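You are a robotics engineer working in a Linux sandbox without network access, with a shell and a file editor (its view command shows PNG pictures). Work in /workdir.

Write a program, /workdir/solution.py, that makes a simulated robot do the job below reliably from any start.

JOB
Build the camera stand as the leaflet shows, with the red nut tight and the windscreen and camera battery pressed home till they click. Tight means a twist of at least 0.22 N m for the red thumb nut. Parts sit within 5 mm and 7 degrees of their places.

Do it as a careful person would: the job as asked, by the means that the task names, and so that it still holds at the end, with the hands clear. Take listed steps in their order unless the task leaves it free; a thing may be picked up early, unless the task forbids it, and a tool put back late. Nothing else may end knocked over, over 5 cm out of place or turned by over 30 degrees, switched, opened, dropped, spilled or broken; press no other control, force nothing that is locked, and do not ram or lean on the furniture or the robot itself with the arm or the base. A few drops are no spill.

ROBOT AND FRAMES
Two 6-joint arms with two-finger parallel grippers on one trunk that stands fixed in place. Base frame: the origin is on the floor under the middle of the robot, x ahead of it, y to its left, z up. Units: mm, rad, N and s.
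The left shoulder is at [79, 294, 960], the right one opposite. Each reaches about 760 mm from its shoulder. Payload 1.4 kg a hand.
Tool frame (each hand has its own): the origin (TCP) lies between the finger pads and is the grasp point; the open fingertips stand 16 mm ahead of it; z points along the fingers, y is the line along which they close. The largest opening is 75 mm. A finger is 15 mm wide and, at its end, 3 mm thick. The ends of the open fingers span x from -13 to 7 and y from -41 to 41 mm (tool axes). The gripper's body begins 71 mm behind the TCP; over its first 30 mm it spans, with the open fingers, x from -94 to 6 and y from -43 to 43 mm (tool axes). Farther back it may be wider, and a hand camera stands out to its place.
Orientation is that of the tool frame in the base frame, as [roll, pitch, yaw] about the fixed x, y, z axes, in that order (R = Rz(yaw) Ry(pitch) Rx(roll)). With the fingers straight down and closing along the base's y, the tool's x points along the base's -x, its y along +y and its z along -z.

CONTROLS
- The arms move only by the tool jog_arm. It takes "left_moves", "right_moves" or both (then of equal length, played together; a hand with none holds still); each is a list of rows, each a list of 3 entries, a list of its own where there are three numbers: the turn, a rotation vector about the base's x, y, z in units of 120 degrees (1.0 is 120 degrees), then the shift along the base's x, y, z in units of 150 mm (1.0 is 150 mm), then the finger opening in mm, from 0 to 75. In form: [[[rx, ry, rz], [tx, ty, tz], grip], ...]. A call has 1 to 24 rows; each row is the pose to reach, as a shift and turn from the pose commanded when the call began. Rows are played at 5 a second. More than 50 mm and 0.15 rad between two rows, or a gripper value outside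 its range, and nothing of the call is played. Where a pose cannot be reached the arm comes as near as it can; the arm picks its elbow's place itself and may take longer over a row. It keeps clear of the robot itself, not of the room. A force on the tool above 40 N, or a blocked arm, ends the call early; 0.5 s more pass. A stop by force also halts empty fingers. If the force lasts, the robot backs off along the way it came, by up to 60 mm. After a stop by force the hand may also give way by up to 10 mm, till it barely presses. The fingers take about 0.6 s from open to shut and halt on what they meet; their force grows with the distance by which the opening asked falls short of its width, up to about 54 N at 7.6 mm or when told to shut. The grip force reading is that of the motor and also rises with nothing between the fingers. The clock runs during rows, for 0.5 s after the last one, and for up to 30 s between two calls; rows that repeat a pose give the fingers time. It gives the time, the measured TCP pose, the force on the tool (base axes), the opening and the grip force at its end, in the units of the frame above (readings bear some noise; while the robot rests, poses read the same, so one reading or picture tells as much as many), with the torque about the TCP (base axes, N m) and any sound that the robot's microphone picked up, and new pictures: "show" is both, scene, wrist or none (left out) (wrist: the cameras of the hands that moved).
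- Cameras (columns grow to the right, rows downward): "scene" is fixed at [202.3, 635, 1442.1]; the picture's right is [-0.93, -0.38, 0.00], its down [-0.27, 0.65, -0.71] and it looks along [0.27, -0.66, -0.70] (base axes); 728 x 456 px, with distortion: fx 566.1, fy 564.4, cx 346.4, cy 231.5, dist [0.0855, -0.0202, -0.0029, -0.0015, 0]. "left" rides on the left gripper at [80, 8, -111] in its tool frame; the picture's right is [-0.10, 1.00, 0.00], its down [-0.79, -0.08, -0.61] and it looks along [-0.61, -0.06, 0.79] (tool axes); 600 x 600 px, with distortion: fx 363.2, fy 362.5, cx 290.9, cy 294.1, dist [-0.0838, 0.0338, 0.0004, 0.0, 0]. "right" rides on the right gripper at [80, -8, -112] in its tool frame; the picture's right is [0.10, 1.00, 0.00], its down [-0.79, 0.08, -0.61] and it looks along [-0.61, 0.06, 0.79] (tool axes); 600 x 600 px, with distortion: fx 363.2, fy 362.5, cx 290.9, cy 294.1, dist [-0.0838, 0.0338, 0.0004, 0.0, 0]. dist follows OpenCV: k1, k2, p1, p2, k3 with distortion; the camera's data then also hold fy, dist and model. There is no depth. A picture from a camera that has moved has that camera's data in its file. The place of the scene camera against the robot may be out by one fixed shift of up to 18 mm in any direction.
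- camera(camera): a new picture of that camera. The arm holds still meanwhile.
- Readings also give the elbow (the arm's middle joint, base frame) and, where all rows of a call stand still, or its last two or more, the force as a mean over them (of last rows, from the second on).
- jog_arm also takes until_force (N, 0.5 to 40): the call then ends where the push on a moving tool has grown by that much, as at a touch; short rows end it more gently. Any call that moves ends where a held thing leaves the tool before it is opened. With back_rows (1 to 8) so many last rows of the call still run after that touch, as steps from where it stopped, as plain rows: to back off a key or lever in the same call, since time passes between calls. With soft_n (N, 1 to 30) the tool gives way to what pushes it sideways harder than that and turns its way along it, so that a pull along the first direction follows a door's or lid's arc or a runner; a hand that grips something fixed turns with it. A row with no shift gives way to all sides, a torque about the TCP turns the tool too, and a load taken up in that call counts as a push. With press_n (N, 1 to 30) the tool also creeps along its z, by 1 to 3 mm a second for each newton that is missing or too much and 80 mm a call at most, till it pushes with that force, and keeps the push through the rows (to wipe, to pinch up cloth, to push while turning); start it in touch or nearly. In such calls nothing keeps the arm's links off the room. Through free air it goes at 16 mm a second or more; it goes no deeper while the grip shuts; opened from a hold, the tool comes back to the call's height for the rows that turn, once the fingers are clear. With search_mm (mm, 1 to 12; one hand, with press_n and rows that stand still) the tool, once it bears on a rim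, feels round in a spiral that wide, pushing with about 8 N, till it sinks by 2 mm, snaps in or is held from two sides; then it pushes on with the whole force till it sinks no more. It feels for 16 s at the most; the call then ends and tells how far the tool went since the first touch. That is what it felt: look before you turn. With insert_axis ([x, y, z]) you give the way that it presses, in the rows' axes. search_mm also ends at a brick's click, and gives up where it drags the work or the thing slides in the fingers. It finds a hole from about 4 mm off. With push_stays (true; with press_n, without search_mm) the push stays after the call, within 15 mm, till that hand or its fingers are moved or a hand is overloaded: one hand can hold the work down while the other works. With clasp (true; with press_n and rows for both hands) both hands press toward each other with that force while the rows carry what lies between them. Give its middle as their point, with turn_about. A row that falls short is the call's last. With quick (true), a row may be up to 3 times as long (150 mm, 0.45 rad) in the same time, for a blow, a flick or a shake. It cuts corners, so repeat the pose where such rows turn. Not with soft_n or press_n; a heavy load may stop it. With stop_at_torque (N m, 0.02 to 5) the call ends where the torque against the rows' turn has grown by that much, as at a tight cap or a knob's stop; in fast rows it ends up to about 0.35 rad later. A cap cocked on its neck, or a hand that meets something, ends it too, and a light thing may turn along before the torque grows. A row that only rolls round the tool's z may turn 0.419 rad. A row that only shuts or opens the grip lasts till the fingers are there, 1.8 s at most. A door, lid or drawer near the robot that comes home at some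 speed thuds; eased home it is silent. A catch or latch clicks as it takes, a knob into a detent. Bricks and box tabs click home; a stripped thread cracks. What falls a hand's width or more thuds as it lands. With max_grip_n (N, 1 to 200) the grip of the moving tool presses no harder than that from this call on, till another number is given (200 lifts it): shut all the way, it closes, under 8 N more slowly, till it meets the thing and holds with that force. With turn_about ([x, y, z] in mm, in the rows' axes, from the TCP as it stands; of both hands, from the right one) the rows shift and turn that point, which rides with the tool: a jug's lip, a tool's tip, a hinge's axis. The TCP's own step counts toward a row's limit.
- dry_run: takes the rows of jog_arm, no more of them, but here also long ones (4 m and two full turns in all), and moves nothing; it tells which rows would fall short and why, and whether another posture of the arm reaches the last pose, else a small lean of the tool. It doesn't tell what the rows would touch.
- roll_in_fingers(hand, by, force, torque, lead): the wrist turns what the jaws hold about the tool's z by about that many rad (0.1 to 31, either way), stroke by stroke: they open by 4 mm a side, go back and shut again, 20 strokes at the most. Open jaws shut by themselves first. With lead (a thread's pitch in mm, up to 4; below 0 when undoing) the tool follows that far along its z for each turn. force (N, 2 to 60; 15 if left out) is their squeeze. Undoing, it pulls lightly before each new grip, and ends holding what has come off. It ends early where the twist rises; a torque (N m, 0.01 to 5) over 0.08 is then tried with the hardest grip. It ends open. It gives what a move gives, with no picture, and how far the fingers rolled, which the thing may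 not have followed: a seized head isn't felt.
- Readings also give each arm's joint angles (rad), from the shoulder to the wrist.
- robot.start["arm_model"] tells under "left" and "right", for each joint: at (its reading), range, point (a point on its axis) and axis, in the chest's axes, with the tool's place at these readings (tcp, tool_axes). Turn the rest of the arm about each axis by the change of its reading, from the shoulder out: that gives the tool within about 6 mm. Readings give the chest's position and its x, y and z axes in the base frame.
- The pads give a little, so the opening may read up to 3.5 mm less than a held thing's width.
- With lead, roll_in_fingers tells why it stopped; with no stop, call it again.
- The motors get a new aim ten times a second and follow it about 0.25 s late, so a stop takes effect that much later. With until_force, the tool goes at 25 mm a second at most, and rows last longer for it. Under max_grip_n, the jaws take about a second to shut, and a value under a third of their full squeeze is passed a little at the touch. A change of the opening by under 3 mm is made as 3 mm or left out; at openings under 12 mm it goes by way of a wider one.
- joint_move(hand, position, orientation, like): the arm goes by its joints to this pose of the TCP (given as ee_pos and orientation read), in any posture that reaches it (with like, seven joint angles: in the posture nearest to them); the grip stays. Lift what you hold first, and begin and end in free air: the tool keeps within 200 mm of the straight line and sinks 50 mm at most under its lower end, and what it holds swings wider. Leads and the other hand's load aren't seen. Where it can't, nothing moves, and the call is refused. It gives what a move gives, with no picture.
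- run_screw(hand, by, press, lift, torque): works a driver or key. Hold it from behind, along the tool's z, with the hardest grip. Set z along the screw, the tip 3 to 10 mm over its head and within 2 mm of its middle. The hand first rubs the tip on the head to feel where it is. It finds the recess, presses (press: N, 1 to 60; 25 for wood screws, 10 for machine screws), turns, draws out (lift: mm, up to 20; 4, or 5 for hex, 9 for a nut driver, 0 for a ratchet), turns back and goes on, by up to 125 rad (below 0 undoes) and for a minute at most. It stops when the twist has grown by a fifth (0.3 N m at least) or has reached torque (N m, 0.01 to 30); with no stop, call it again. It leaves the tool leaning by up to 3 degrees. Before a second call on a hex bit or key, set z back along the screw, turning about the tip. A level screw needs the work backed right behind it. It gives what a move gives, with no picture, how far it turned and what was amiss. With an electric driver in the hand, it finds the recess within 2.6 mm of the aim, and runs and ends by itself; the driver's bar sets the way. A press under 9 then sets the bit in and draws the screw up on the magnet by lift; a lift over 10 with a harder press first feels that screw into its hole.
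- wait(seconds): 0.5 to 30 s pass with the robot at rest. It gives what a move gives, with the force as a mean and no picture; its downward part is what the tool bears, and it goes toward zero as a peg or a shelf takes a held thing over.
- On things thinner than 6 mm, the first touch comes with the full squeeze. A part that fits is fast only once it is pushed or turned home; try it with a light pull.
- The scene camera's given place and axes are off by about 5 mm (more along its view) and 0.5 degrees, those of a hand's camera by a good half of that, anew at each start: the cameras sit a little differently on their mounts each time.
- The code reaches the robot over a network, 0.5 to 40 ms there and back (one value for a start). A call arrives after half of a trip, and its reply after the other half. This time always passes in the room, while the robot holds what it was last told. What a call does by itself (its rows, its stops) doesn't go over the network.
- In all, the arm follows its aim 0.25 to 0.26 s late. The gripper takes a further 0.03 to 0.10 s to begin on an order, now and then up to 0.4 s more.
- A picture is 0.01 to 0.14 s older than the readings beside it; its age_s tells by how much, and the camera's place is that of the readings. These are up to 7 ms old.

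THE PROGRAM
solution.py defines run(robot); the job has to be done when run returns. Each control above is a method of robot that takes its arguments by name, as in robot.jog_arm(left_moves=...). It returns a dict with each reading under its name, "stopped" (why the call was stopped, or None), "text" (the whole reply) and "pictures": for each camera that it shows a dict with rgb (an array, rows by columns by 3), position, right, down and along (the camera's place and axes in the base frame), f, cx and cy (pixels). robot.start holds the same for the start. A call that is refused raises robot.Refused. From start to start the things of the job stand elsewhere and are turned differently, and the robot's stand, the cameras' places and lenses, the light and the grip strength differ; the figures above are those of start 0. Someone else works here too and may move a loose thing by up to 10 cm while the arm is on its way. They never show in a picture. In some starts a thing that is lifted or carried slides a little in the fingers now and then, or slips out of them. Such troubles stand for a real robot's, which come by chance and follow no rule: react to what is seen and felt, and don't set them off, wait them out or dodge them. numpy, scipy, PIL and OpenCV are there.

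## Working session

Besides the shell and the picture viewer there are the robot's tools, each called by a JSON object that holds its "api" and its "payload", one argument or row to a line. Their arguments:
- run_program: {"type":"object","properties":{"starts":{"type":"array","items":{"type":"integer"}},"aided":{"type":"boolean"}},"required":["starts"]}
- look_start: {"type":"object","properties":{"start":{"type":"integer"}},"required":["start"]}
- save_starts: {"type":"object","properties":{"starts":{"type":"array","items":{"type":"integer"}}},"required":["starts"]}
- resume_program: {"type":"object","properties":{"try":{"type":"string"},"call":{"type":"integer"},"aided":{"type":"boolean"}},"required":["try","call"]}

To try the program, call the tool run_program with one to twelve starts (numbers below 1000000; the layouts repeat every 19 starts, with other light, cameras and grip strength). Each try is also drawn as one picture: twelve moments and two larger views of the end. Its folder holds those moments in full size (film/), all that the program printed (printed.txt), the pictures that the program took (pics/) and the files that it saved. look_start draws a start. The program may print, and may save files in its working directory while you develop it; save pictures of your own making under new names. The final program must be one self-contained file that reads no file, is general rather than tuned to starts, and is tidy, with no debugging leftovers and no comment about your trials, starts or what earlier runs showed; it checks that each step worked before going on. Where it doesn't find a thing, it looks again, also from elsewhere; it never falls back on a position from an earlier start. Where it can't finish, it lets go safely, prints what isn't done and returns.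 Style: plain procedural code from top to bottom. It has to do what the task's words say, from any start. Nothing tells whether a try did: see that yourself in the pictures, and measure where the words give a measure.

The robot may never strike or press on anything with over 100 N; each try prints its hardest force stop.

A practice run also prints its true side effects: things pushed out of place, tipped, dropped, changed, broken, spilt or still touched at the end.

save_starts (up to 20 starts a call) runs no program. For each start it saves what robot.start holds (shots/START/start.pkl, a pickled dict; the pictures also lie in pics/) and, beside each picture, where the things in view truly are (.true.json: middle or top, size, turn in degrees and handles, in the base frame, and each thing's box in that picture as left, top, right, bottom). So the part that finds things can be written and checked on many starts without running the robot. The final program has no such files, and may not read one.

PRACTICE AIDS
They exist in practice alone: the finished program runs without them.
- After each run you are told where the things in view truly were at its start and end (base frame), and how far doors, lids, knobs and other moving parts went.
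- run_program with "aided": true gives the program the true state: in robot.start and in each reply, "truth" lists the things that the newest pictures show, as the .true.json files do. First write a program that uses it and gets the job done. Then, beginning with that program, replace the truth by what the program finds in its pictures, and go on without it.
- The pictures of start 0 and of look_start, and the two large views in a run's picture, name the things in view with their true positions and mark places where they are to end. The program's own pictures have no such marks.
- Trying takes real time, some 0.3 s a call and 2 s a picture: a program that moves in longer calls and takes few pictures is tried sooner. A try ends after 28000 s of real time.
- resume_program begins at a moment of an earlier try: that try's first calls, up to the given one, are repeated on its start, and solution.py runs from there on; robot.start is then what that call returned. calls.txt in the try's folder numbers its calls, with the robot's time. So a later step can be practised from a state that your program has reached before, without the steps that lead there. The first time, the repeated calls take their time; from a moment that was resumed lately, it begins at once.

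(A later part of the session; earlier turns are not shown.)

{"api": "resume_program", "payload": {
  "try": "012_start5",
  "call": 17
}}

```text
start 5: the program ran to its end; ended at 182 s after 92 calls; force stops 0; side effects: rig screen is still touched; picture: runs/016_start5/film.png
truly, at the start (base frame, mm): silver post middle [603.0, 125.0, 839.0], turned -90.0 degrees; blue camera arm middle [553.0, 254.0, 755.0], turned 141.0 degrees; black camera middle [441.0, -211.0, 775.0], turned -26.0 degrees; small lamp middle [603.0, -230.0, 797.0], turned -90.0 degrees; white diffuser middle [528.0, -305.0, 770.0], turned -90.0 degrees; silver microphone middle [618.0, -320.0, 789.0], turned -90.0 degrees; red thumb nut middle [373.0, -107.0, 756.0], turned -105.0 degrees; yellow camera battery middle [464.0, -341.0, 751.0], turned 153.0 degrees; orange windscreen middle [354.0, -227.0, 759.0], turned -57.0 degrees; stand plate middle [498.0, -50.0, 767.0], turned -90.0 degrees; grey kit board middle [508.0, -50.0, 755.0], turned -90.0 degrees
truly, at the end (base frame, mm): silver post middle [603.0, 125.0, 839.0], turned -90.0 degrees; blue camera arm middle [553.0, 254.0, 755.0], turned 141.0 degrees; black camera middle [442.0, -211.0, 775.0], turned -26.0 degrees; small lamp middle [559.0, 26.0, 805.0], turned -90.0 degrees; white diffuser middle [553.0, 26.0, 845.0], turned -90.0 degrees; silver microphone middle [560.0, -126.0, 797.0], turned -103.0 degrees; red thumb nut middle [373.0, -107.0, 756.0], turned -105.0 degrees; yellow camera battery middle [464.0, -341.0, 751.0], turned 153.0 degrees; orange windscreen middle [356.0, -227.0, 788.0], turned -59.0 degrees; grey kit board middle [508.0, -50.0, 755.0], turned -90.0 degrees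; stand plate middle [498.0, -50.0, 767.0], turned -90.0 degrees
Trouble('the windscreen does not show in the right hand')
```

```bash
cd /workdir; cut -c1-200 runs/016*/log.txt | grep -v " o... .*kit.*kit\|home_in\|STATE\|let_go"
```

```text
[17 0s] make_sure lamp [878, 301] calls 0 changed False
[17 0s] take lamp right w62.0 p[ 103.5 -179.9   85.5] tilt46 az-1 grasp [-1.9  0.  84.9] [ 0.7  0.  -0.7]
[19 39s] o008 r kit0.93 (0.9 -1.3 0.0|-0.2 -0.3 -0.1) lamp 0.73/516 (0.2 0.4 -0.4|0.3 -0.3 2.5)
[25 47s] o009 r kit0.94 (-0.2 1.0 -0.5|-0.0 -0.0 0.1) lamp 0.84/466 (1.1 -0.1 -1.2|2.1 -0.6 0.3)
[25 47s] put_in lamp p[62.  76.2 91.8] tilt44 az3
[29 55s] misfit 31.3 (2.5 1.7 -10.8|0.4 -2.4 -0.6) F [3.9 2.6 0.6]
[34 63s] misfit 31.3 (0.4 0.2 -0.5|0.0 -0.1 -0.9) F [1.2 0.6 0.9]
[37 68s] sink [18.3  8.4 -1.5] reached 1.0 (0.2 -0.3 1.0|-0.2 0.1 0.8) slack (1.8 0.3 -0.8|0.3 -0.3 0.0) F [-1.5 -1.1  4. ]
[39 68s] misfit 0 (-1.9 0.0 -1.4|0.0 1.7 -1.1) F [-1.5 -1.1  4. ]
[43 72s] DONE lamp offset 1.6 mm 2.5 deg
[43 72s] make_sure diffuser [100] calls 0 changed False
[44 77s] take diffuser right w55.0 p[  24.3 -255.9   49.6] tilt45 az-2 grasp [5.4 0.  1.6] [-0.7  0.   0.7]
[46 82s] o018 r kit0.89 (0.3 1.7 -0.2|0.0 -0.1 0.1) diffuser 0.92/124 (0.5 1.1 -0.6|1.0 -1.7 1.2)
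[51 89s] o019 r kit0.92 (-0.5 0.7 -0.5|-0.0 0.1 -0.0) diffuser 0.97/155 (0.0 0.0 -0.7|0.3 0.6 0.4)
[51 89s] put_in diffuser p[ 48.3  76.2 121.6] tilt48 az-1
[55 98s] misfit 44 (3.7 -0.3 -12.1|0.3 0.1 0.8) F [ 0.1 -0.  -1.2]
[60 106s] misfit 44 (-0.2 0.2 -0.9|0.1 1.9 1.2) F [2.1 2.4 1.2]
[63 108s] misfit 44 (0.2 -0.3 -2.1|0.3 0.8 0.7) F [-5.4 -4.9  0. ]
[66 114s] sink [31.  21.8 12.5] reached 11.6 (-0.7 0.9 11.6|-0.2 -0.9 -0.7) slack (-0.1 0.5 -1.6|-0.0 0.6 0.3) F [-0.2 -0.3  2.3]
[68 114s] misfit 0 (-0.0 -0.7 -11.5|-0.1 2.2 0.8) F [-0.2 -0.3  2.3]
[72 118s] DONE diffuser offset 12.0 mm 4.8 deg
[72 118s] make_sure microphone [99] calls 0 changed False
[73 124s] take microphone right w16.0 p[ 117.5 -271.    58.5] tilt60 az15 grasp [-2.3  0.  59.4] [ 0.9  0.  -0.5]
[75 128s] o030 r kit0.91 (0.3 -0.0 0.2|0.1 0.1 -0.1) microphone 0.97/102 (0.1 0.4 -1.6|-0.0 1.0 -0.5)
[81 136s] o031 r kit0.84 (-0.6 -1.9 -0.2|-0.1 0.0 -0.2) microphone 0.93/96 (-4.5 0.1 1.2|-0.0 -0.9 0.7)
[81 136s] put_in microphone p[ 56.6 -76.3  63.1] tilt59 az-0
[85 144s] misfit 31.4 (3.6 0.6 -15.3|0.7 -0.4 0.0) F [-0.5 -0.6  1.8]
[88 147s] misfit 31.4 (0.5 -0.0 -1.8|-0.4 0.1 0.0) F [-0.3  0.6  1.9]
[91 153s] sink [18.4  8.4 -1.5] reached 0.2 (0.2 -0.4 0.2|0.6 -0.4 -0.0) slack (-0.1 0.2 -1.7|0.1 0.2 -0.1) F [-2.7 -1.1  5.2]
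[93 153s] misfit 0 (-0.8 -0.5 0.4|-0.8 1.1 -0.0) F [-2.7 -1.1  5.2]
[97 156s] DONE microphone offset 2.2 mm 0.3 deg
[101 167s] make_sure windscreen [390, 368] calls 4 changed False
[101 167s] take windscreen right w30.0 p[-150.  -181.    19.3] tilt31 az33 grasp [-6.7  0.  25.8] [ 0.9  0.  -0.5]
[103 172s] o040 r kit0.88 (0.7 0.6 0.3|-0.0 -0.0 0.1) windscreen 0.92/141 (3.5 1.8 -0.9|3.3 -0.2 -1.0)
[109 182s] o041 r kit0.87 (0.0 -0.1 -0.4|-0.1 0.2 -0.1) windscreen 0.47/86 (-3.5 -0.5 1.2|0.3 3.7 -0.3)
[109 182s] run:1890 run:1784 <lambda>:1886 mount_part:1871 mount_part:1747 pick_up:1572 check_hold:1540 Trouble('the windscreen does not show in the right hand')
[109 182s] END real 88 s
```

```bash
cd /workdir && ls && ls runs | tail -5 && wc -l src/*.py
```

```text
ba.py
data.py
dev.py
e1.py
e2.py
e3.py
explib.py
k1.py
k2.py
k3.py
k4.py
kin.py
lay.py
lib.py
mk.py
models0.py
mont.py
om.py
p1.py
p2.py
p3.py
pics
runs
shots
solution.py
src
start0
sv.py
t1.py
t2.py
t3.py
t4.py
t5.py
t6.py
t7.py
tmp
vis.py
vw.py
x1.py
012_start5
013_start5
014_start5
015_start5
016_start5
  212 src/a_geometry.py
  195 src/b_models.py
   57 src/c_arm.py
  152 src/d_vision.py
  107 src/e_hands.py
  193 src/f_motion.py
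  144 src/g_looking.py
  204 src/h_finding.py
  204 src/i_grasps.py
  164 src/j_handling.py
  120 src/k_fitting.py
   32 src/z_run.py
 1784 total
```

```bash
cd /workdir && cat src/a_geometry.py src/b_models.py
```

```text
"""Builds the camera stand of the leaflet with two arms and their hand cameras.

All planning is done in the kit frame: its origin lies on the kit board under the middle of the
stand plate, x points to the sockets and z up. Poses are 4 x 4 matrices, lengths are in mm.
"""
from copy import copy
from functools import cache
from itertools import product
from types import SimpleNamespace

import cv2
import numpy as np
from scipy.linalg import block_diag
from scipy.spatial.transform import Rotation

HANDS = ("left", "right")
OTHER = {"left": "right", "right": "left"}
SIDE = {"left": 1, "right": -1}
X, Y, Z = np.eye(3)


class Trouble(Exception):
    """A step did not go as it should."""


# ---------------------------------------------------------------- poses

def frame(p=(0, 0, 0), R=None):
    T = np.eye(4)
    T[:3, 3] = p
    if R is not None:
        T[:3, :3] = R
    return T


def inv(T):
    return np.linalg.inv(T)


def carry(T, points):
    return np.asarray(points, float) @ T[:3, :3].T + T[:3, 3]


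def turn(rotvec):
    return cv2.Rodrigues(np.asarray(rotvec, float))[0]


def rotvec(T):
    return Rotation.from_matrix(T[:3, :3]).as_rotvec()


def spin(axis, degrees):
    return frame(R=turn(np.radians(degrees) * np.asarray(axis, float)))


def unit(v):
    return v / np.maximum(np.linalg.norm(v, axis=-1, keepdims=True), 1e-12)


def nudge(T, step):
    """T after a shift and a turn along its own axes."""
    return T @ frame(step[:3], turn(step[3:6]))


def gap(A, B):
    """The step that nudges A to B."""
    D = inv(A) @ B
    return np.r_[D[:3, 3], rotvec(D)]


def shove(T, step):
    """T after a shift and a turn about its origin along the outer axes."""
    return frame(T[:3, 3] + step[:3], turn(step[3:6]) @ T[:3, :3])


def apart(A, B):
    """The step that shoves A to B."""
    return np.r_[B[:3, 3] - A[:3, 3], rotvec(B[:3, :3] @ A[:3, :3].T)]


def raised(T, height):
    return frame(height * Z) @ T


def size(step):
    """Length in mm and angle in degrees of a step."""
    return np.linalg.norm(step[:3]), np.degrees(np.linalg.norm(step[3:6]))


# ---------------------------------------------------------------- shapes made of convex pieces

def ring(radius, sides, z, at=(0, 0)):
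    a = (np.arange(sides) + 0.5) * 2 * np.pi / sides
    return np.c_[at[0] + radius * np.cos(a), at[1] + radius * np.sin(a), np.full(sides, z)]


def rect(x0, x1, y0, y1, z):
    return np.array([[x0, y0, z], [x1, y0, z], [x1, y1, z], [x0, y1, z]], float)


def square(hx, hy, z, at=(0, 0)):
    return rect(at[0] - hx, at[0] + hx, at[1] - hy, at[1] + hy, z)


def upright(x, hy, z0, z1):
    return np.array([[x, -hy, z0], [x, hy, z0], [x, hy, z1], [x, -hy, z1]], float)


def prism(low, high):
    """A convex solid between two outlines. An edge is its two ends and its two faces' normals."""
    low2, high2, n = np.roll(low, -1, 0), np.roll(high, -1, 0), len(low)
    caps = [np.cross(o[1] - o[0], o[2] - o[0]) for o in (low, high)]
    normals = unit(np.vstack([np.cross(high2 - low, high - low2)] + caps))
    on = np.vstack([(low + low2 + high + high2) / 4, low[0], high[0]])
    normals *= np.sign(((on - (low.mean(0) + high.mean(0)) / 2) * normals).sum(1))[:, None]
    walls = normals[:-2]
    edges = np.concatenate([np.stack([low, low2, walls, np.tile(normals[-2], (n, 1))], 1),
                            np.stack([high, high2, walls, np.tile(normals[-1], (n, 1))], 1),
                            np.stack([low, high, walls, np.roll(walls, 1, 0)], 1)])
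    return dict(edges=edges, planes=np.c_[normals, (on * normals).sum(1)], low=low, high=high)


def box(x0, x1, y0, y1, z0, z1):
    return prism(rect(x0, x1, y0, y1, z0), rect(x0, x1, y0, y1, z1))


def block(hx, hy, z0, z1, at=(0, 0)):
    return prism(square(hx, hy, z0, at), square(hx, hy, z1, at))


def drum(radius, z0, z1, at=(0, 0), sides=20):
    return prism(ring(radius, sides, z0, at), ring(radius, sides, z1, at))


def mark(outline, normal):
    """An outline drawn on a face."""
    normals = np.tile(np.asarray(normal, float), (len(outline), 1))
    return dict(edges=np.stack([outline, np.roll(outline, -1, 0), normals, normals], 1))


def mouth(rim, throat):
    """The two outlines of a chamfered hole."""
    slope = -prism(throat, rim)["planes"][:-2, :3]
    out = np.tile(unit(rim.mean(0) - throat.mean(0)), (len(rim), 1))
    return dict(sunk=True, edges=np.concatenate([np.stack([rim, np.roll(rim, -1, 0), out, out], 1),
                                                 np.stack([throat, np.roll(throat, -1, 0), out, slope], 1)]))


def solid(pieces):
    """The pieces' bounding planes, for tests of distance and sight."""
    pieces = [p for p in pieces if "planes" in p]
    corners = np.vstack([np.vstack([p["low"], p["high"]]) for p in pieces])
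    middle = (corners.min(0) + corners.max(0)) / 2
    return SimpleNamespace(planes=np.vstack([p["planes"] for p in pieces]), corners=corners, middle=middle,
                           pieces=pieces, first=np.cumsum([0] + [len(p["planes"]) for p in pieces[:-1]]),
                           radius=np.linalg.norm(corners - middle, axis=1).max())


def distance(S, points):
    """How far the points lie outside a solid (below 0 inside; a little short near corners)."""
    return np.maximum.reduceat(S.planes[:, :3] @ points.T - S.planes[:, 3:], S.first).min(0)


def skin(pieces, step):
    """Points spread over the pieces' surfaces."""
    points = []
    for p in (p for p in pieces if "planes" in p):
        low, high = p["low"], p["high"]
        count = np.ceil(np.linalg.norm(np.roll(low, -1, 0) - low, axis=1) / step).astype(int)
        loops = [np.vstack([np.linspace(a, b, k, endpoint=False) for a, b, k in zip(o, np.roll(o, -1, 0), count)])
                 for o in (low, high)]
        points += list(np.linspace(*loops, int(np.linalg.norm(high[0] - low[0]) / step) + 2))
        for loop in loops:
            points += list(np.linspace(loop.mean(0), loop, int(np.linalg.norm(loop[0] - loop.mean(0)) / step) + 1,
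                                       endpoint=False))
    points = np.vstack(points)
    return points[np.unique(np.round(points / (0.6 * step)), axis=0, return_index=True)[1]]


def shape(pieces, step=1.5):
    """A solid with points along the edges that a camera can see."""
    S = solid(pieces)
    edges = np.concatenate([p["edges"] for p in pieces])
    piece = np.concatenate([np.full(len(p["edges"]), i) for i, p in enumerate(pieces)])
    drawn = np.array(["planes" not in p for p in pieces])[piece]
    steps = np.array([p.get("step", step) for p in pieces])[piece]
    count = np.maximum(1, np.round(np.linalg.norm(edges[:, 1] - edges[:, 0], axis=1) / steps)).astype(int)
    i = np.repeat(np.arange(len(edges)), count)
    along = edges[i, 1] - edges[i, 0]
    P = edges[i, 0] + np.concatenate([(np.arange(c) + 0.5) / c for c in count])[:, None] * along
    across = np.cross(unit(along), edges[i, 2])
    filled = sum((distance(S, P + 0.2 * (np.cos(a) * edges[i, 2] + np.sin(a) * across)) < 0).astype(int)
                 for a in (np.arange(16) + 0.5) * np.pi / 8)
    keep = drawn[i] | ((filled != 8) & (filled < 16))
    i = i[keep]
    S.P, S.tangent, S.N1, S.N2 = P[keep], unit(along[keep]), edges[i, 2], edges[i, 3]
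    S.drawn, S.piece = drawn[i], piece[i]
    S.sunk = np.array(["sunk" in p for p in pieces])[S.piece]
    S.sharp = S.drawn | ((S.N1 * S.N2).sum(1) < 0.75)
    S.pieces = pieces
    return S


def hidden(S, points, eye, grow):
    """Which points the solid, grown by so much, hides from the eye."""
    normals, offsets = S.planes[:, :3], S.planes[:, 3:] + grow
    a = normals @ points.T - offsets
    b = normals @ eye[:, None] - offsets - a
    t = -a / np.where(np.abs(b) < 1e-9, 1e-9, b)
    enter = np.maximum.reduceat(np.where(b < 0, t, 0), S.first)
    leave = np.minimum.reduceat(np.where(b >= 0, t, 1), S.first)
    return (np.maximum(enter, 0) < np.minimum(leave, 1)).any(0)


# ---------------------------------------------------------------- the gripper

def finger(side):
    """A finger of the shut gripper: its tip, its middle and its root."""
    cuts = [rect(x0, x1, side * y0, side * y1, z) for z, x0, x1, y0, y1 in (
        (15.7, -6.3, 5.6, 0.2, 2.9), (-11.6, -29.1, 6.1, 0.6, 7.5), (-50.3, -48.6, 6.4, 4.4, 23.2))]
    return [prism(cuts[1], cuts[0]), prism(cuts[2], cuts[1]), box(-94, 7, side * 2, side * 28, -71, -52)]


def moved(pieces, T):
    return [prism(carry(T, p["low"]), carry(T, p["high"])) for p in pieces]


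def limb(a, b, radius):
    z = unit(b - a)
    x = unit(np.cross(z, [0.3, 0.5, 0.8]))
    return moved([drum(radius, -radius / 2, np.linalg.norm(b - a) + radius / 2, sides=8)],
                 frame(a, np.c_[x, np.cross(z, x), z]))[0]


FINGERS = {side: finger(side) for side in (1, -1)}
PALM = [box(-94, 7, -48, 48, -104, -62), drum(42, -166, -104, (-44, 0), 10), box(0, 75, -14, 14, -140, -120),
        *moved([block(17, 24, -27, 3)], frame((80, 0, -111)) @ spin(Y, -37.7))]
FINGER_SKIN = {side: np.vstack([skin(f[:1], 5), skin(f[1:2], 10), skin(f[2:], 20)]) for side, f in FINGERS.items()}
PALM_SKIN = skin(PALM, 22)
WIDEST = 75.0


@cache
def gripper(opening, bare=False):
    """The gripper; bare, it is as much of it as its own camera can see."""
    return solid(PALM[:1 if bare else None] + [
        p for side, f in FINGERS.items() for p in moved(f, frame(side * opening / 2 * Y))])


OUTERMOST = gripper(0).corners


def gripper_skin(opening):
    return np.vstack([PALM_SKIN] + [points + side * opening / 2 * Y for side, points in FINGER_SKIN.items()])


# ---------------------------------------------------------------- the kit and what stands round it

def painted(piece, colour, step=1.5):
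    return dict(piece, colour=colour, step=step)


def socket(half, bore, z0, z1, at):
    return [painted(block(half, half, z0, z1, at), "dark"),
            mouth(square(bore + 2, bore + 2, z1, at), square(bore, bore, z1 - 2, at))]


PLATE_TOP, TABLE_TOP = 7.0, -5.0
LAMP_SOCKET, POST_SOCKET, MIC_SOCKET = (62.3, 76.1), (62.3, 0), (62.3, -76.2)
BOARD, PLATE, GREEN = (-160, 180, -310, 310), (-85, 85, -105, 105), (-78.2, 34.7, -92.4, 92.4)
KIT = shape([
    painted(mark(rect(*GREEN, PLATE_TOP), Z), "green", 3),
    painted(box(*BOARD, TABLE_TOP, 0), None, 8),
    painted(box(*PLATE, 0, PLATE_TOP), "dark", 4),
    *socket(8.8, 4.2, PLATE_TOP, 33.3, LAMP_SOCKET),
    *socket(16.8, 10.3, PLATE_TOP, 43.3, POST_SOCKET),
    painted(drum(12.95, PLATE_TOP, 33.4, MIC_SOCKET), "dark"),
    mouth(ring(10.2, 20, 33.4, MIC_SOCKET), ring(8.1, 20, 31.3, MIC_SOCKET)),
    painted(block(17.8, 17.8, 0, 25.5, (105, 175)), "dark", 2.5),
    painted(block(11.9, 11.9, 0, 25.6, (105, -180)), "dark", 2.5),
    painted(drum(13.9, 0, 25, (120, -270)), "dark", 2.5),
    painted(block(7.9, 31.9, 0, 15.8, (30, -255)), "dark", 2.5),
    painted(block(19, 19, 0, 22.6, (-90, -165)), "dark", 2.5),
    painted(block(9.5, 16.5, 0, 10, (-90, -250)), "dark", 2.5)])
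FIXTURES = [solid([p]) for p in KIT.pieces[3:] if "planes" in p]
LEAFLET = solid([prism(rect(193, 420, -260, 260, TABLE_TOP), rect(385, 420, -260, 260, 268))])
TRAY_AREA = (185, 400, 225, 530)
TRAY = solid([box(*TRAY_AREA, TABLE_TOP, 45)])


def within(area, points, grow=0.0):
    x, y = points[..., 0], points[..., 1]
    return (x > area[0] - grow) & (x < area[1] + grow) & (y > area[2] - grow) & (y < area[3] + grow)


def level_grid(area, step, height):
    return np.stack(np.meshgrid(np.arange(area[0], area[1], step), np.arange(area[2], area[3], step), float(height)),
                    -1)[:, :, 0]


def ground(points, grow=0.0):
    """Height of the plate, the board or the table under the points."""
    return np.where(within(PLATE, points, grow), PLATE_TOP, np.where(within(BOARD, points, grow), 0, TABLE_TOP))


# ---------------------------------------------------------------- the parts, each as it stands in the stand

def lamp_pieces():
    head = [box(-2.2, 11.8, -30.7, 30.7, 63, 103.3), box(-11.8, -2.2, -30.7, 30.7, 63, 65)]
    for s in (1, -1):
        head += [box(-11.8, -2.2, s * 28, s * 30.7, 65, 104), box(-11.8, -8.8, s * 23.7, s * 28, 65, 104)]
    return [painted(p, "dark") for p in head] + [
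        painted(block(4, 4, 0, 63), "silver"), painted(mark(upright(-2.2, 26, 68, 101), -X), "light")]


def arm_pieces():
    pieces = [box(-54, 16, -16, 16, 0, 14.8), block(26, 26, 0, 14.8, (-80, 0))]
    for a, b in ((1, 1), (1, -1), (-1, 1), (-1, -1)):
        pieces += [box(-80 + a * 20.4, -80 + a * 23.2, b * 13.5, b * 23.2, 14.8, 21),
                   box(-80 + a * 13.5, -80 + a * 20.4, b * 20.4, b * 23.2, 14.8, 21)]
    holes = [mark(outline, normal) for z, normal in ((14.8, Z), (0, -Z))
             for outline in (square(6.1, 6.1, z), ring(13.4, 24, z, (-80, 0)))]
    return [painted(p, "blue") for p in pieces] + holes


def part(pieces, colour, turns, rests, grips, **more):
    """A part looks the same after each of its turns, and can lie with any of its rests' sides down.

    A grip is a point between the fingertips, the axis along which they close, the width there and a cost.
    """
    S = shape(pieces)
    S.colour, S.turns, S.grips, S.skin = colour, turns, grips, skin(pieces, 4)
    S.rests = [lying(S, down) for down in rests]
    core = solid([p for p in pieces if p.get("colour") == colour])
    S.core, sides = core.middle, np.ptp(core.corners, axis=0)
    S.twins = [frame(S.core, R) @ frame(-S.core) for R in Rotation.create_group("O").as_matrix()
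               if np.abs(np.abs(R @ sides) / sides - 1).max() < 0.15]
    S.round, S.firm, S.holder, S.telltale, S.squeeze, S.give, S.slack = len(turns) > 8, len(rests), None, X, 200, 0, 0
    S.__dict__.update(more)
    return S


def lying(S, down):
    """The pose of a part that lies with this side down and its middle over the origin."""
    down = unit(np.asarray(down, float))
    T = frame(R=Rotation.align_vectors([-Z], [down])[0].as_matrix())
    return frame(-carry(T, S.middle) * [1, 1, 0] - carry(T, S.corners)[:, 2].min() * Z) @ T


def about_z(count):
    return [spin(Z, 360 * k / count) for k in range(count)]


def flat_turns(height):
    over = frame(height * Z) @ spin(X, 180)
    return about_z(2) + [T @ over for T in about_z(2)]


PARTS = {
    "lamp": part(
        lamp_pieces(), "dark", about_z(1), (-X, X, Y, -Y, Z),
        [((0, 0, 83), Y, 62, 0), ((0, 0, 94), Y, 62, 0.3), ((0, 22, 83), X, 23, 1), ((0, -22, 83), X, 23, 1),
         ((4.5, 0, 92), X, 14, 0.6), ((2, 19, 83), Z, 42, 0.8), ((2, -19, 83), Z, 42, 0.8),
         ((0, 0, 45), Y, 8, 0.6), ((0, 0, 45), X, 8, 0.6), ((0, 0, 22), Y, 8, 1.2), ((0, 0, 22), X, 8, 1.2)],
        holder=(105, -180, 0, 26), base="kit", seat=frame((*LAMP_SOCKET, PLATE_TOP)), depth=26.3),
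    "diffuser": part(
        [painted(block(1.5, 27.5, 0, 51), "white")], "white", flat_turns(51), (X,),
        [((0, y, z), X, 3, 0.3 + abs(y) / 60) for y in (-17, 0, 17) for z in (42, 9)]
        + [((0, 0, z), Y, 55, 0.5) for z in (44, 25.5, 7)],
        holder=(30, -255, 0, 16), base="lamp", seat=frame((-5.5, 0, 65)), depth=39, slack=14, squeeze=20, firm=0),
    "microphone": part(
        [painted(drum(8, 0, 88), "silver")], "silver", about_z(24), (X,),
        [((0, 0, z), Y, 16, cost) for z, cost in ((58, 0), (74, 0.3), (35, 0.3), (14, 0.8))],
        holder=(120, -270, 0, 25), base="kit", seat=frame((*MIC_SOCKET, PLATE_TOP)), depth=26.4),
    "windscreen": part(
        [painted(drum(15, 0, 38, sides=24), "orange"), mouth(ring(10.4, 24, 0), ring(8, 24, 2.4))],
        "orange", about_z(24), (X, Z, -Z),
        [((0, 0, 22), Y, 30, 0), ((0, 0, 30), Y, 30, 0.5), ((0, 0, 9), Y, 30, 0.8), ((-5, 0, 19), Z, 38, 1.2)],
        base="microphone", seat=frame((0, 0, 58)), depth=30, squeeze=8, give=6, telltale=Z),
    "post": part(
        [painted(p, "silver") for p in (block(10, 10, 0, 160), block(6, 6, 160, 174), drum(2.6, 174, 188, sides=12))],
        "silver", about_z(4), (X,),
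        [((0, 0, z), Y, 20, cost) for z, cost in ((95, 0), (120, 0.2), (145, 0.5), (70, 0.2), (35, 0.8))],
        holder=(105, 175, 0, 26), base="kit", seat=frame((*POST_SOCKET, PLATE_TOP)), depth=36.3),
    "arm": part(
        arm_pieces(), "blue", about_z(1), (-Z, Z, (-0.1, 1, 0), (-0.1, -1, 0)),
        [((x, 0, 9), Y, 32, cost) for x, cost in ((-15, 0), (-33, 0.2), (3, 0.3))]
        + [((-80, 0, 9), Y, 52, 1.2), ((-25, 0, 7.4), Z, 14.8, 1)],
        base="post", seat=frame((0, 0, 160)), depth=28),
    "nut": part(
        [painted(drum(17, 8, 22, sides=10), "red"), painted(drum(9, 0, 8, sides=16), "red")],
        "red", about_z(10), (-Z, Z, X),
        [((0, 0, 15), X, 32.3, 0), ((0, 0, 13), Z, 22, 1)],
        base="post", seat=frame((0, 0, 174.8)), depth=13.2),
    "camera": part(
        [painted(block(20, 20, 22, 58), "dark"), painted(drum(11, 0, 22), "dark"),
         mouth(square(7.4, 14.4, 58), square(5.9, 12.9, 56.5)), painted(mark(upright(-20, 16.3, 30, 54), -X), "light")],
        "dark", about_z(1), (-Z, Z, X, -X, Y, -Y),
        [((0, 0, 40), Y, 40, 0), ((0, 0, 40), X, 40, 0.1), ((0, 0, 48), Y, 40, 0.4), ((0, 0, 48), X, 40, 0.5),
         ((0, 0, 10), Y, 22, 1), ((0, 0, 10), X, 22, 1)],
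        holder=(-90, -165, 2, 23), base="arm", seat=frame((-80, 0, -7.2)), depth=22),
    "battery": part(
        [painted(block(5.5, 12.5, 0, 33), "yellow")], "yellow", flat_turns(33), (X, Y, Z),
        [((x, 0, z), Y, 25, 0.2 * abs(x) / 4 + (z > 25) * 0.3) for x in (-4, 0, 4) for z in (22, 27)]
        + [((4, 0, 16.5), Z, 33, 0.6), ((0, 0, 24), X, 11, 0.2)],
        base="camera", seat=frame((0, 0, 35)), depth=23, slack=9),
}
```

```bash
cd /workdir && cat src/c_arm.py src/d_vision.py src/e_hands.py
```

```text
# ---------------------------------------------------------------- the arms' kinematics

LOWEST = np.array([-2.583, -1.535, 0.035, -1.535, 0.035, -2.059])
HIGHEST = np.array([3.019, 2.059, 3.054, 1.535, 3.106, 2.059])
UPPER_ARM, FOREARM, FOREARM_BEND, WRIST_LINK = 264.0, 252.24, 0.24017, 73.9
WRIST_IN_TOOL = np.array([-44.0, 0, -166.35])


def forward(hand, q):
    """Tool poses in the base frame for rows of joint angles, and the places of the arm's joints."""
    q, side = np.atleast_2d(q), SIDE[hand]
    heading = -side * q[:, 0]
    out = np.c_[np.cos(heading), np.sin(heading), 0 * heading]
    left = np.cross(Z, out)
    pitch = np.cumsum(q[:, 1:4], 1) - [0, FOREARM_BEND, 0]
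    links = np.sin(pitch).T[:, :, None] * out + np.cos(pitch).T[:, :, None] * Z
    shoulder = np.array([60, 300 * side, 960]) + 20 * out
    elbow = shoulder + UPPER_ARM * links[0]
    bend = elbow + FOREARM * links[1]
    wrist = bend + WRIST_LINK * links[2]
    axis = np.cross(left, links[2])
    z = np.sin(q[:, 4:5]) * links[2] - side * np.cos(q[:, 4:5]) * left
    x = np.cos(q[:, 5:6]) * axis - side * np.sin(q[:, 5:6]) * np.cross(z, axis)
    T = np.tile(np.eye(4), (len(q), 1, 1))
    T[:, :3, :3] = np.stack([x, np.cross(z, x), z], 2)
    T[:, :3, 3] = wrist - T[:, :3, :3] @ WRIST_IN_TOOL
    return T, np.stack([shoulder, elbow, bend, wrist], 1)


def backward(hand, T):
    """Joint angles for a stack of tool poses in the base frame; out of reach, the elbow's is below 0."""
    T, side = np.reshape(T, (-1, 4, 4)), SIDE[hand]
    x, z = T[:, :3, 0], T[:, :3, 2]
    wrist = T[:, :3, 3] + T[:, :3, :3] @ WRIST_IN_TOOL - [60, 300 * side, 960]
    heading = np.arctan2(wrist[:, 1], wrist[:, 0])
    out = np.c_[np.cos(heading), np.sin(heading), 0 * heading]
    left = np.cross(Z, out)
    last = np.arctan2((z * out).sum(1), z[:, 2]) % (2 * np.pi)
    ahead = (wrist * out).sum(1) - 20 - WRIST_LINK * np.sin(last)
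    above = wrist[:, 2] - WRIST_LINK * np.cos(last)
    cosine = (ahead ** 2 + above ** 2 - UPPER_ARM ** 2 - FOREARM ** 2) / (2 * UPPER_ARM * FOREARM)
    knee = np.arccos(np.clip(cosine, -1, 1))
    lift = np.arctan2(ahead, above) - np.arctan2(FOREARM * np.sin(knee), UPPER_ARM + FOREARM * np.cos(knee))
    axis = np.cos(last)[:, None] * out - np.sin(last)[:, None] * Z
    return np.c_[-side * heading, lift, np.where(cosine < 1, knee + FOREARM_BEND, 1 - cosine),
                 last - lift - knee - FOREARM_BEND, np.arccos(np.clip(-side * (z * left).sum(1), -1, 1)),
                 np.arctan2(-side * (x * np.cross(z, axis)).sum(1), (x * axis).sum(1))]


def leeway(q):
    """How far (rad) each posture is from the ends of the joints' ranges and from a stretched elbow."""
    room = np.minimum(q - LOWEST, HIGHEST - q)
    room[:, 2] = np.minimum(room[:, 2], (q[:, 2] - FOREARM_BEND - 0.25) / 3)
    room[:, 4] -= 0.25
    return room.min(1)


# ---------------------------------------------------------------- pictures

def view(picture, hand):
    rgb = picture["rgb"].astype(np.float32)
    u, _, v = np.linalg.svd(np.c_[picture["right"], picture["down"], picture["along"]])
    return SimpleNamespace(
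        hand=hand, given=frame(picture["position"], u @ v), rgb=cv2.GaussianBlur(rgb, (0, 0), 0.8),
        tone=cv2.GaussianBlur(16 * np.sqrt(rgb + 8), (0, 0), 0.6), dist=np.array(picture["dist"], float),
        lens=np.array([[picture["f"], 0, picture["cx"]], [0, picture["fy"], picture["cy"]], [0, 0, 1]]),
        robot=[], maps={})


def project(V, points):
    """Pixels of points given in the camera's frame."""
    x, y = (points[..., k] / np.maximum(points[..., 2], 1) for k in (0, 1))
    r = np.minimum(x * x + y * y, 2.5)
    k1, k2, p1, p2 = V.dist[:4]
    scale = 1 + k1 * r + k2 * r * r
    return np.stack([V.lens[0, 0] * (x * scale + 2 * p1 * x * y + p2 * (r + 2 * x * x)) + V.lens[0, 2],
                     V.lens[1, 1] * (y * scale + p1 * (r + 2 * y * y) + 2 * p2 * x * y) + V.lens[1, 2]], -1)


def lens_pose(V):
    return V.tool @ V.mount


def pixels(V, points):
    return project(V, carry(inv(lens_pose(V)), points))


def on_level(V, places, height):
    """Where the rays through these pixels meet a level plane."""
    T = lens_pose(V)
    xy = cv2.undistortPoints(np.asarray(places, float).reshape(-1, 1, 2), V.lens, V.dist).reshape(-1, 2)
    rays = np.c_[xy, np.ones(len(xy))] @ T[:3, :3].T
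    return T[:3, 3] + rays * ((height - T[2, 3]) / np.minimum(rays[:, 2], -1e-3))[:, None]


def sample(image, places):
    flat = places.reshape(-1, 2).astype(np.float32)
    padded = np.vstack([flat, np.zeros((1024 - len(flat) % 1024, 2), np.float32)]).reshape(-1, 1024, 2)
    values = cv2.remap(image, padded, None, cv2.INTER_LINEAR, borderMode=cv2.BORDER_REPLICATE)
    return values.reshape((-1,) + image.shape[2:])[:len(flat)].reshape(places.shape[:-1] + image.shape[2:])


def in_sight(V, points, blockers):
    """Which points lie in the picture with none of the blockers, each a solid, a pose and a growth, in the way."""
    T = lens_pose(V)
    seen = carry(inv(T), points)
    places = project(V, seen)
    clear = (seen[:, 2] > 25) & (places > 3).all(1) & (places < np.array(V.rgb.shape[1::-1]) - 4).all(1)
    rays = unit(points - T[:3, 3])
    for S, pose, grow in blockers:
        middle = carry(pose, S.middle) - T[:3, 3]
        near = clear & (middle @ middle - np.maximum(rays @ middle, 0) ** 2 < (S.radius + grow + 1) ** 2)
        if near.any():
            back = inv(pose)
            clear[near] = ~hidden(S, carry(back, points[near]), carry(back, T[:3, 3]), grow)
    return clear


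def edges_in_sight(V, S, pose, blockers):
    eye = carry(inv(pose), lens_pose(V)[:3, 3])
    toward = unit(eye - S.P)
    a, b = (toward * S.N1).sum(1), (toward * S.N2).sum(1)
    i = np.flatnonzero((((a > 0) != (b > 0)) & ~S.drawn) | (S.sharp & (a > 0.05) & (b > 0.05)))
    lifted = S.P[i] + np.where(S.sunk[i, None], 7, 0) * toward[i]
    return i[in_sight(V, carry(pose, lifted), [(S, pose, -0.25)] + blockers)]


# ---------------------------------------------------------------- fitting edges

def body(S, pose, hand=None, spread=None, pivot=None):
    """A shape at a pose in the kit frame, or in a hand's tool frame.

    With a spread it may be fitted: by about so many mm and degrees along and about the pivot's axes.
    """
    return SimpleNamespace(shape=S, pose=pose, hand=hand, spread=spread, rivals=[],
                           pivot=frame(carry(pose, S.middle)) if pivot is None else pivot)


def find_edges(V, points, tangents, reach):
    """For model edge points in the camera's frame, the picture's strongest edges across them."""
    places = project(V, points)
    along = unit(project(V, points + 0.5 * tangents) - places)
    across = np.c_[-along[:, 1], along[:, 0]]
    steps = np.arange(-reach - 2, reach + 3.0)
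    lines = places[:, None] + steps[:, None] * across[:, None]
    profile = sum(sample(V.tone, lines + k * along[:, None]) for k in (-1.5, 0, 1.5)) / 3
    slope = np.sqrt(((profile[:, 2:] - profile[:, :-2]) ** 2).mean(-1)) / 2
    a, b, c = slope[:, :-2], slope[:, 1:-1], slope[:, 2:]
    offsets = steps[2:-2] + np.clip(0.5 * (a - c) / np.minimum(a - 2 * b + c, -1e-6), -0.5, 0.5)
    pull = np.stack([((project(V, points + 0.01 * e) - places) * across).sum(1) / 0.01 for e in np.eye(3)], 1)
    return offsets, np.where((b > a) & (b >= c) & (b > 1.5), np.minimum(b, 12), 0), pull


def settle(views, bodies, sigmas, others=(), start=np.zeros(6)):
    """Moves the views' hands and the free bodies till the bodies' edges lie on those in the pictures.

    Each body is told how many of its edge points were in sight, how many were met, and how far it went.
    """
    free = [b for b in bodies if b.spread is not None]
    slot = {id(item): slice(6 * k, 6 * k + 6) for k, item in enumerate(list(views) + free)}
    prior = block_diag(*[inv(V.doubt) for V in views],
                       *[np.diag(np.r_[b.spread[:3], np.radians(b.spread[3:])] ** -2.0) for b in free])
    x, first = np.zeros(len(prior)), {id(V): V.tool for V in views} | {id(b): b.pose for b in free}
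    holder = {V.hand: V for V in views}
    x[:6], views[0].tool = start, nudge(views[0].tool, start)

    def parent(b):
        return holder[b.hand].tool if b.hand else np.eye(4)

    for turn_number, sigma in enumerate(sigmas):
        if turn_number % 3 == 0:
            sights = [(V, b, edges_in_sight(V, b.shape, parent(b) @ b.pose, [
                (o.shape, parent(o) @ o.pose, 0.0 if o.shape is KIT else 0.7) for o in [*bodies, *others] if o is not b
            ] + [(o.shape, V.tool @ o.pose if o.hand else o.pose, 1.0) for o in V.robot]))
                for V in views for b in bodies]
        H, g = prior.copy(), -prior @ x
        for b in bodies:
            b.seen = b.met = 0
        for V, b, i in sights:
            if len(i) < 3:
                continue
            to_lens = inv(lens_pose(V)) @ parent(b)
            points = carry(to_lens @ b.pose, b.shape.P[i])
            offsets, peaks, pull = find_edges(V, points, b.shape.tangent[i] @ (to_lens @ b.pose)[:3, :3].T,
                                              int(2.5 * sigma) + 1)
            votes = peaks * np.exp(-offsets ** 2 / (2 * sigma ** 2))
            best = np.arange(len(i)), votes.argmax(1)
            weight = votes[best] / (votes.sum(1) + 1.5)
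            b.seen += len(i)
            b.met += np.count_nonzero((np.abs(offsets[best]) < 1.2) & (weight > 0.25))
            J = np.zeros((len(i), len(x)))
            for item, F, sign in ((V, inv(V.mount), -1), (holder.get(b.hand), to_lens, 1), (b, to_lens @ b.pivot, 1)):
                if id(item) in slot:
                    local = pull @ F[:3, :3]
                    J[:, slot[id(item)]] += sign * np.c_[local, np.cross(carry(inv(F), points), local)]
            weighted = J.T * (0.2 * weight / sigma ** 2)
            H, g = H + weighted @ J, g + weighted @ offsets[best]
        x = x + np.linalg.solve(H, g)
        for V in views:
            V.tool = nudge(first[id(V)], x[slot[id(V)]])
        for b in free:
            b.pose = nudge(b.pivot, x[slot[id(b)]]) @ inv(b.pivot) @ first[id(b)]
    doubt = inv(H)
    for item in [*views, *free]:
        item.went, item.left = x[slot[id(item)]], doubt[slot[id(item)], slot[id(item)]]
    for b in bodies:
        b.share = b.met / max(b.seen, 1)


# ---------------------------------------------------------------- where the hands truly are

# An arm's errors: offsets of its joints, their sag, the kit's place against the arm, and the joints' play.
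OFFSETS, SAG, STAND, PLAY = slice(0, 6), slice(6, 12), slice(12, 18), slice(18, 24)
USUAL_ERRORS = np.r_[np.zeros(6), np.radians([0, 0.55, 0.15, 0.45, 0, 0]), np.zeros(12)]
ERROR_SIZES = np.r_[np.radians([1, 1.2, 1.2, 2.5, 2.5, 2.5]), np.radians([0.01, 0.3, 0.3, 0.4, 0.3, 0.1]),
                    12, 12, 7, np.radians([0.3, 0.3, 2]), np.radians([0.05, 0.08, 0.08, 0.15, 0.15, 0.15])]
BACKLASH = np.radians(0.09)
PICTURE_ERROR = np.diag(np.r_[0.25, 0.25, 0.25, np.radians([0.05, 0.05, 0.05])] ** 2)


def new_hand(name, reading):
    hand = SimpleNamespace(name=name, errors=USUAL_ERRORS, doubt=np.diag(ERROR_SIZES ** 2), kit=None, mount=None,
                           white=None, grip=WIDEST, load=None, held_width=0)
    take_reading(hand, reading)
    hand.aim, hand.q_seen = hand.read, hand.q
    return hand


def take_reading(hand, reading):
    hand.read = frame(reading[hand.name + "_ee_pos"],
                      Rotation.from_euler("xyz", reading[hand.name + "_orientation"]).as_matrix())
    hand.q = backward(hand.name, hand.read)[0]
    hand.width = max(reading[hand.name + "_width"], 0)
    hand.force = np.array(reading.get(hand.name + "_mean force", reading[hand.name + "_wrist_force"]))
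    hand.torque = np.array(reading[hand.name + "_wrist_torque"])


def play_left(hand, q):
    """The share of the joints' play, as last seen, that still holds at these angles."""
    return np.exp(-np.abs(q - hand.q_seen) / 0.25)


def joint_errors(hand, q, errors):
    T, joints = forward(hand.name, q)
    lever = (T @ [-40, 0, -110, 1])[:, None, :3] - joints[:, [0, 0, 1, 2, 3, 3]]
    left = np.cross(Z, unit(joints[:, 0] - [60, 300 * SIDE[hand.name], 960]))
    axes = np.stack([0 * left, left, left, left, np.cross(left, unit(joints[:, 3] - joints[:, 2])), T[:, :3, 2]], 1)
    moments = (np.cross(Z, lever) * axes).sum(2) / [1, 400, 300, 150, 100, 10]
    return errors[..., OFFSETS] + errors[..., SAG] * moments + errors[..., PLAY] * play_left(hand, q)


def kit_pose(hand):
    """The kit frame in the base frame, as this arm finds it."""
    return nudge(hand.kit, hand.errors[STAND])


def posture(hand):
    return hand.q + joint_errors(hand, hand.q, hand.errors)[0]


def tool_pose(hand):
    return inv(kit_pose(hand)) @ forward(hand.name, posture(hand))[0][0]


def postures_for(hand, poses):
    return backward(hand.name, kit_pose(hand) @ poses)


def readings_for(hand, q):
    """The poses that are read when the arm truly has these postures."""
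    first = q - joint_errors(hand, q, hand.errors)
    return forward(hand.name, q - joint_errors(hand, first, hand.errors))[0]


def expect(hand, V):
    """Gives a new view the pose that the arm's known errors lead one to expect, and its doubt."""
    keep = np.ones(24)
    keep[PLAY] = play_left(hand, hand.q)
    hand.errors, hand.q_seen = hand.errors * keep, hand.q
    hand.doubt = hand.doubt * np.outer(keep, keep) + np.diag((1 - keep ** 2) * ERROR_SIZES ** 2)
    trials = hand.errors + 1e-3 * np.diag(ERROR_SIZES)
    q = np.tile(hand.q, (24, 1))
    poses = forward(hand.name, q + joint_errors(hand, q, trials))[0]
    V.tool, V.mount = tool_pose(hand), hand.mount
    slopes = np.array([gap(V.tool, inv(nudge(hand.kit, e[STAND])) @ T) for e, T in zip(trials, poses)]).T
    slopes /= 1e-3 * ERROR_SIZES
    V.doubt = slopes @ hand.doubt @ slopes.T + np.outer(slopes[:, 0], slopes[:, 0]) * BACKLASH ** 2 + PICTURE_ERROR
    V.gain = hand.doubt @ slopes.T @ inv(V.doubt)


def learn(hand, V):
    """Takes what a fitted view shows into the arm's errors."""
    hand.errors = hand.errors + V.gain @ V.went
    hand.doubt = hand.doubt - V.gain @ (V.doubt - V.left) @ V.gain.T
    V.doubt = V.left


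def fit_mount(hand, V):
    """Finds where the camera sits on its hand from the outlines of the fingers."""
    V.tool, V.mount = inv(hand.read) @ V.given, np.eye(4)
    V.doubt = np.diag([2.5] * 3 + [0.004] * 3) ** 2
    fingers = [body(shape(f[:2]), frame(side * hand.width / 2 * Y)) for side, f in FINGERS.items()]
    for b in fingers:
        b.shape.sharp[:] = False
        b.shape.N1[b.shape.P[:, 2] < -45] = b.shape.N2[b.shape.P[:, 2] < -45] = 0
    best = None
    for shift in (0 * X, 3 * X, -3 * X, 3 * Y, -3 * Y):
        trial = copy(V)
        trial.tool = nudge(V.tool, np.r_[shift, 0, 0, 0])
        settle([trial], fingers, (5, 4, 3, 2, 1.5, 1, 1, 0.7, 0.7))
        share = np.mean([b.share for b in fingers])
        if best is None or share > best[0] + 0.03:
            best = share, trial.tool
    return best
```

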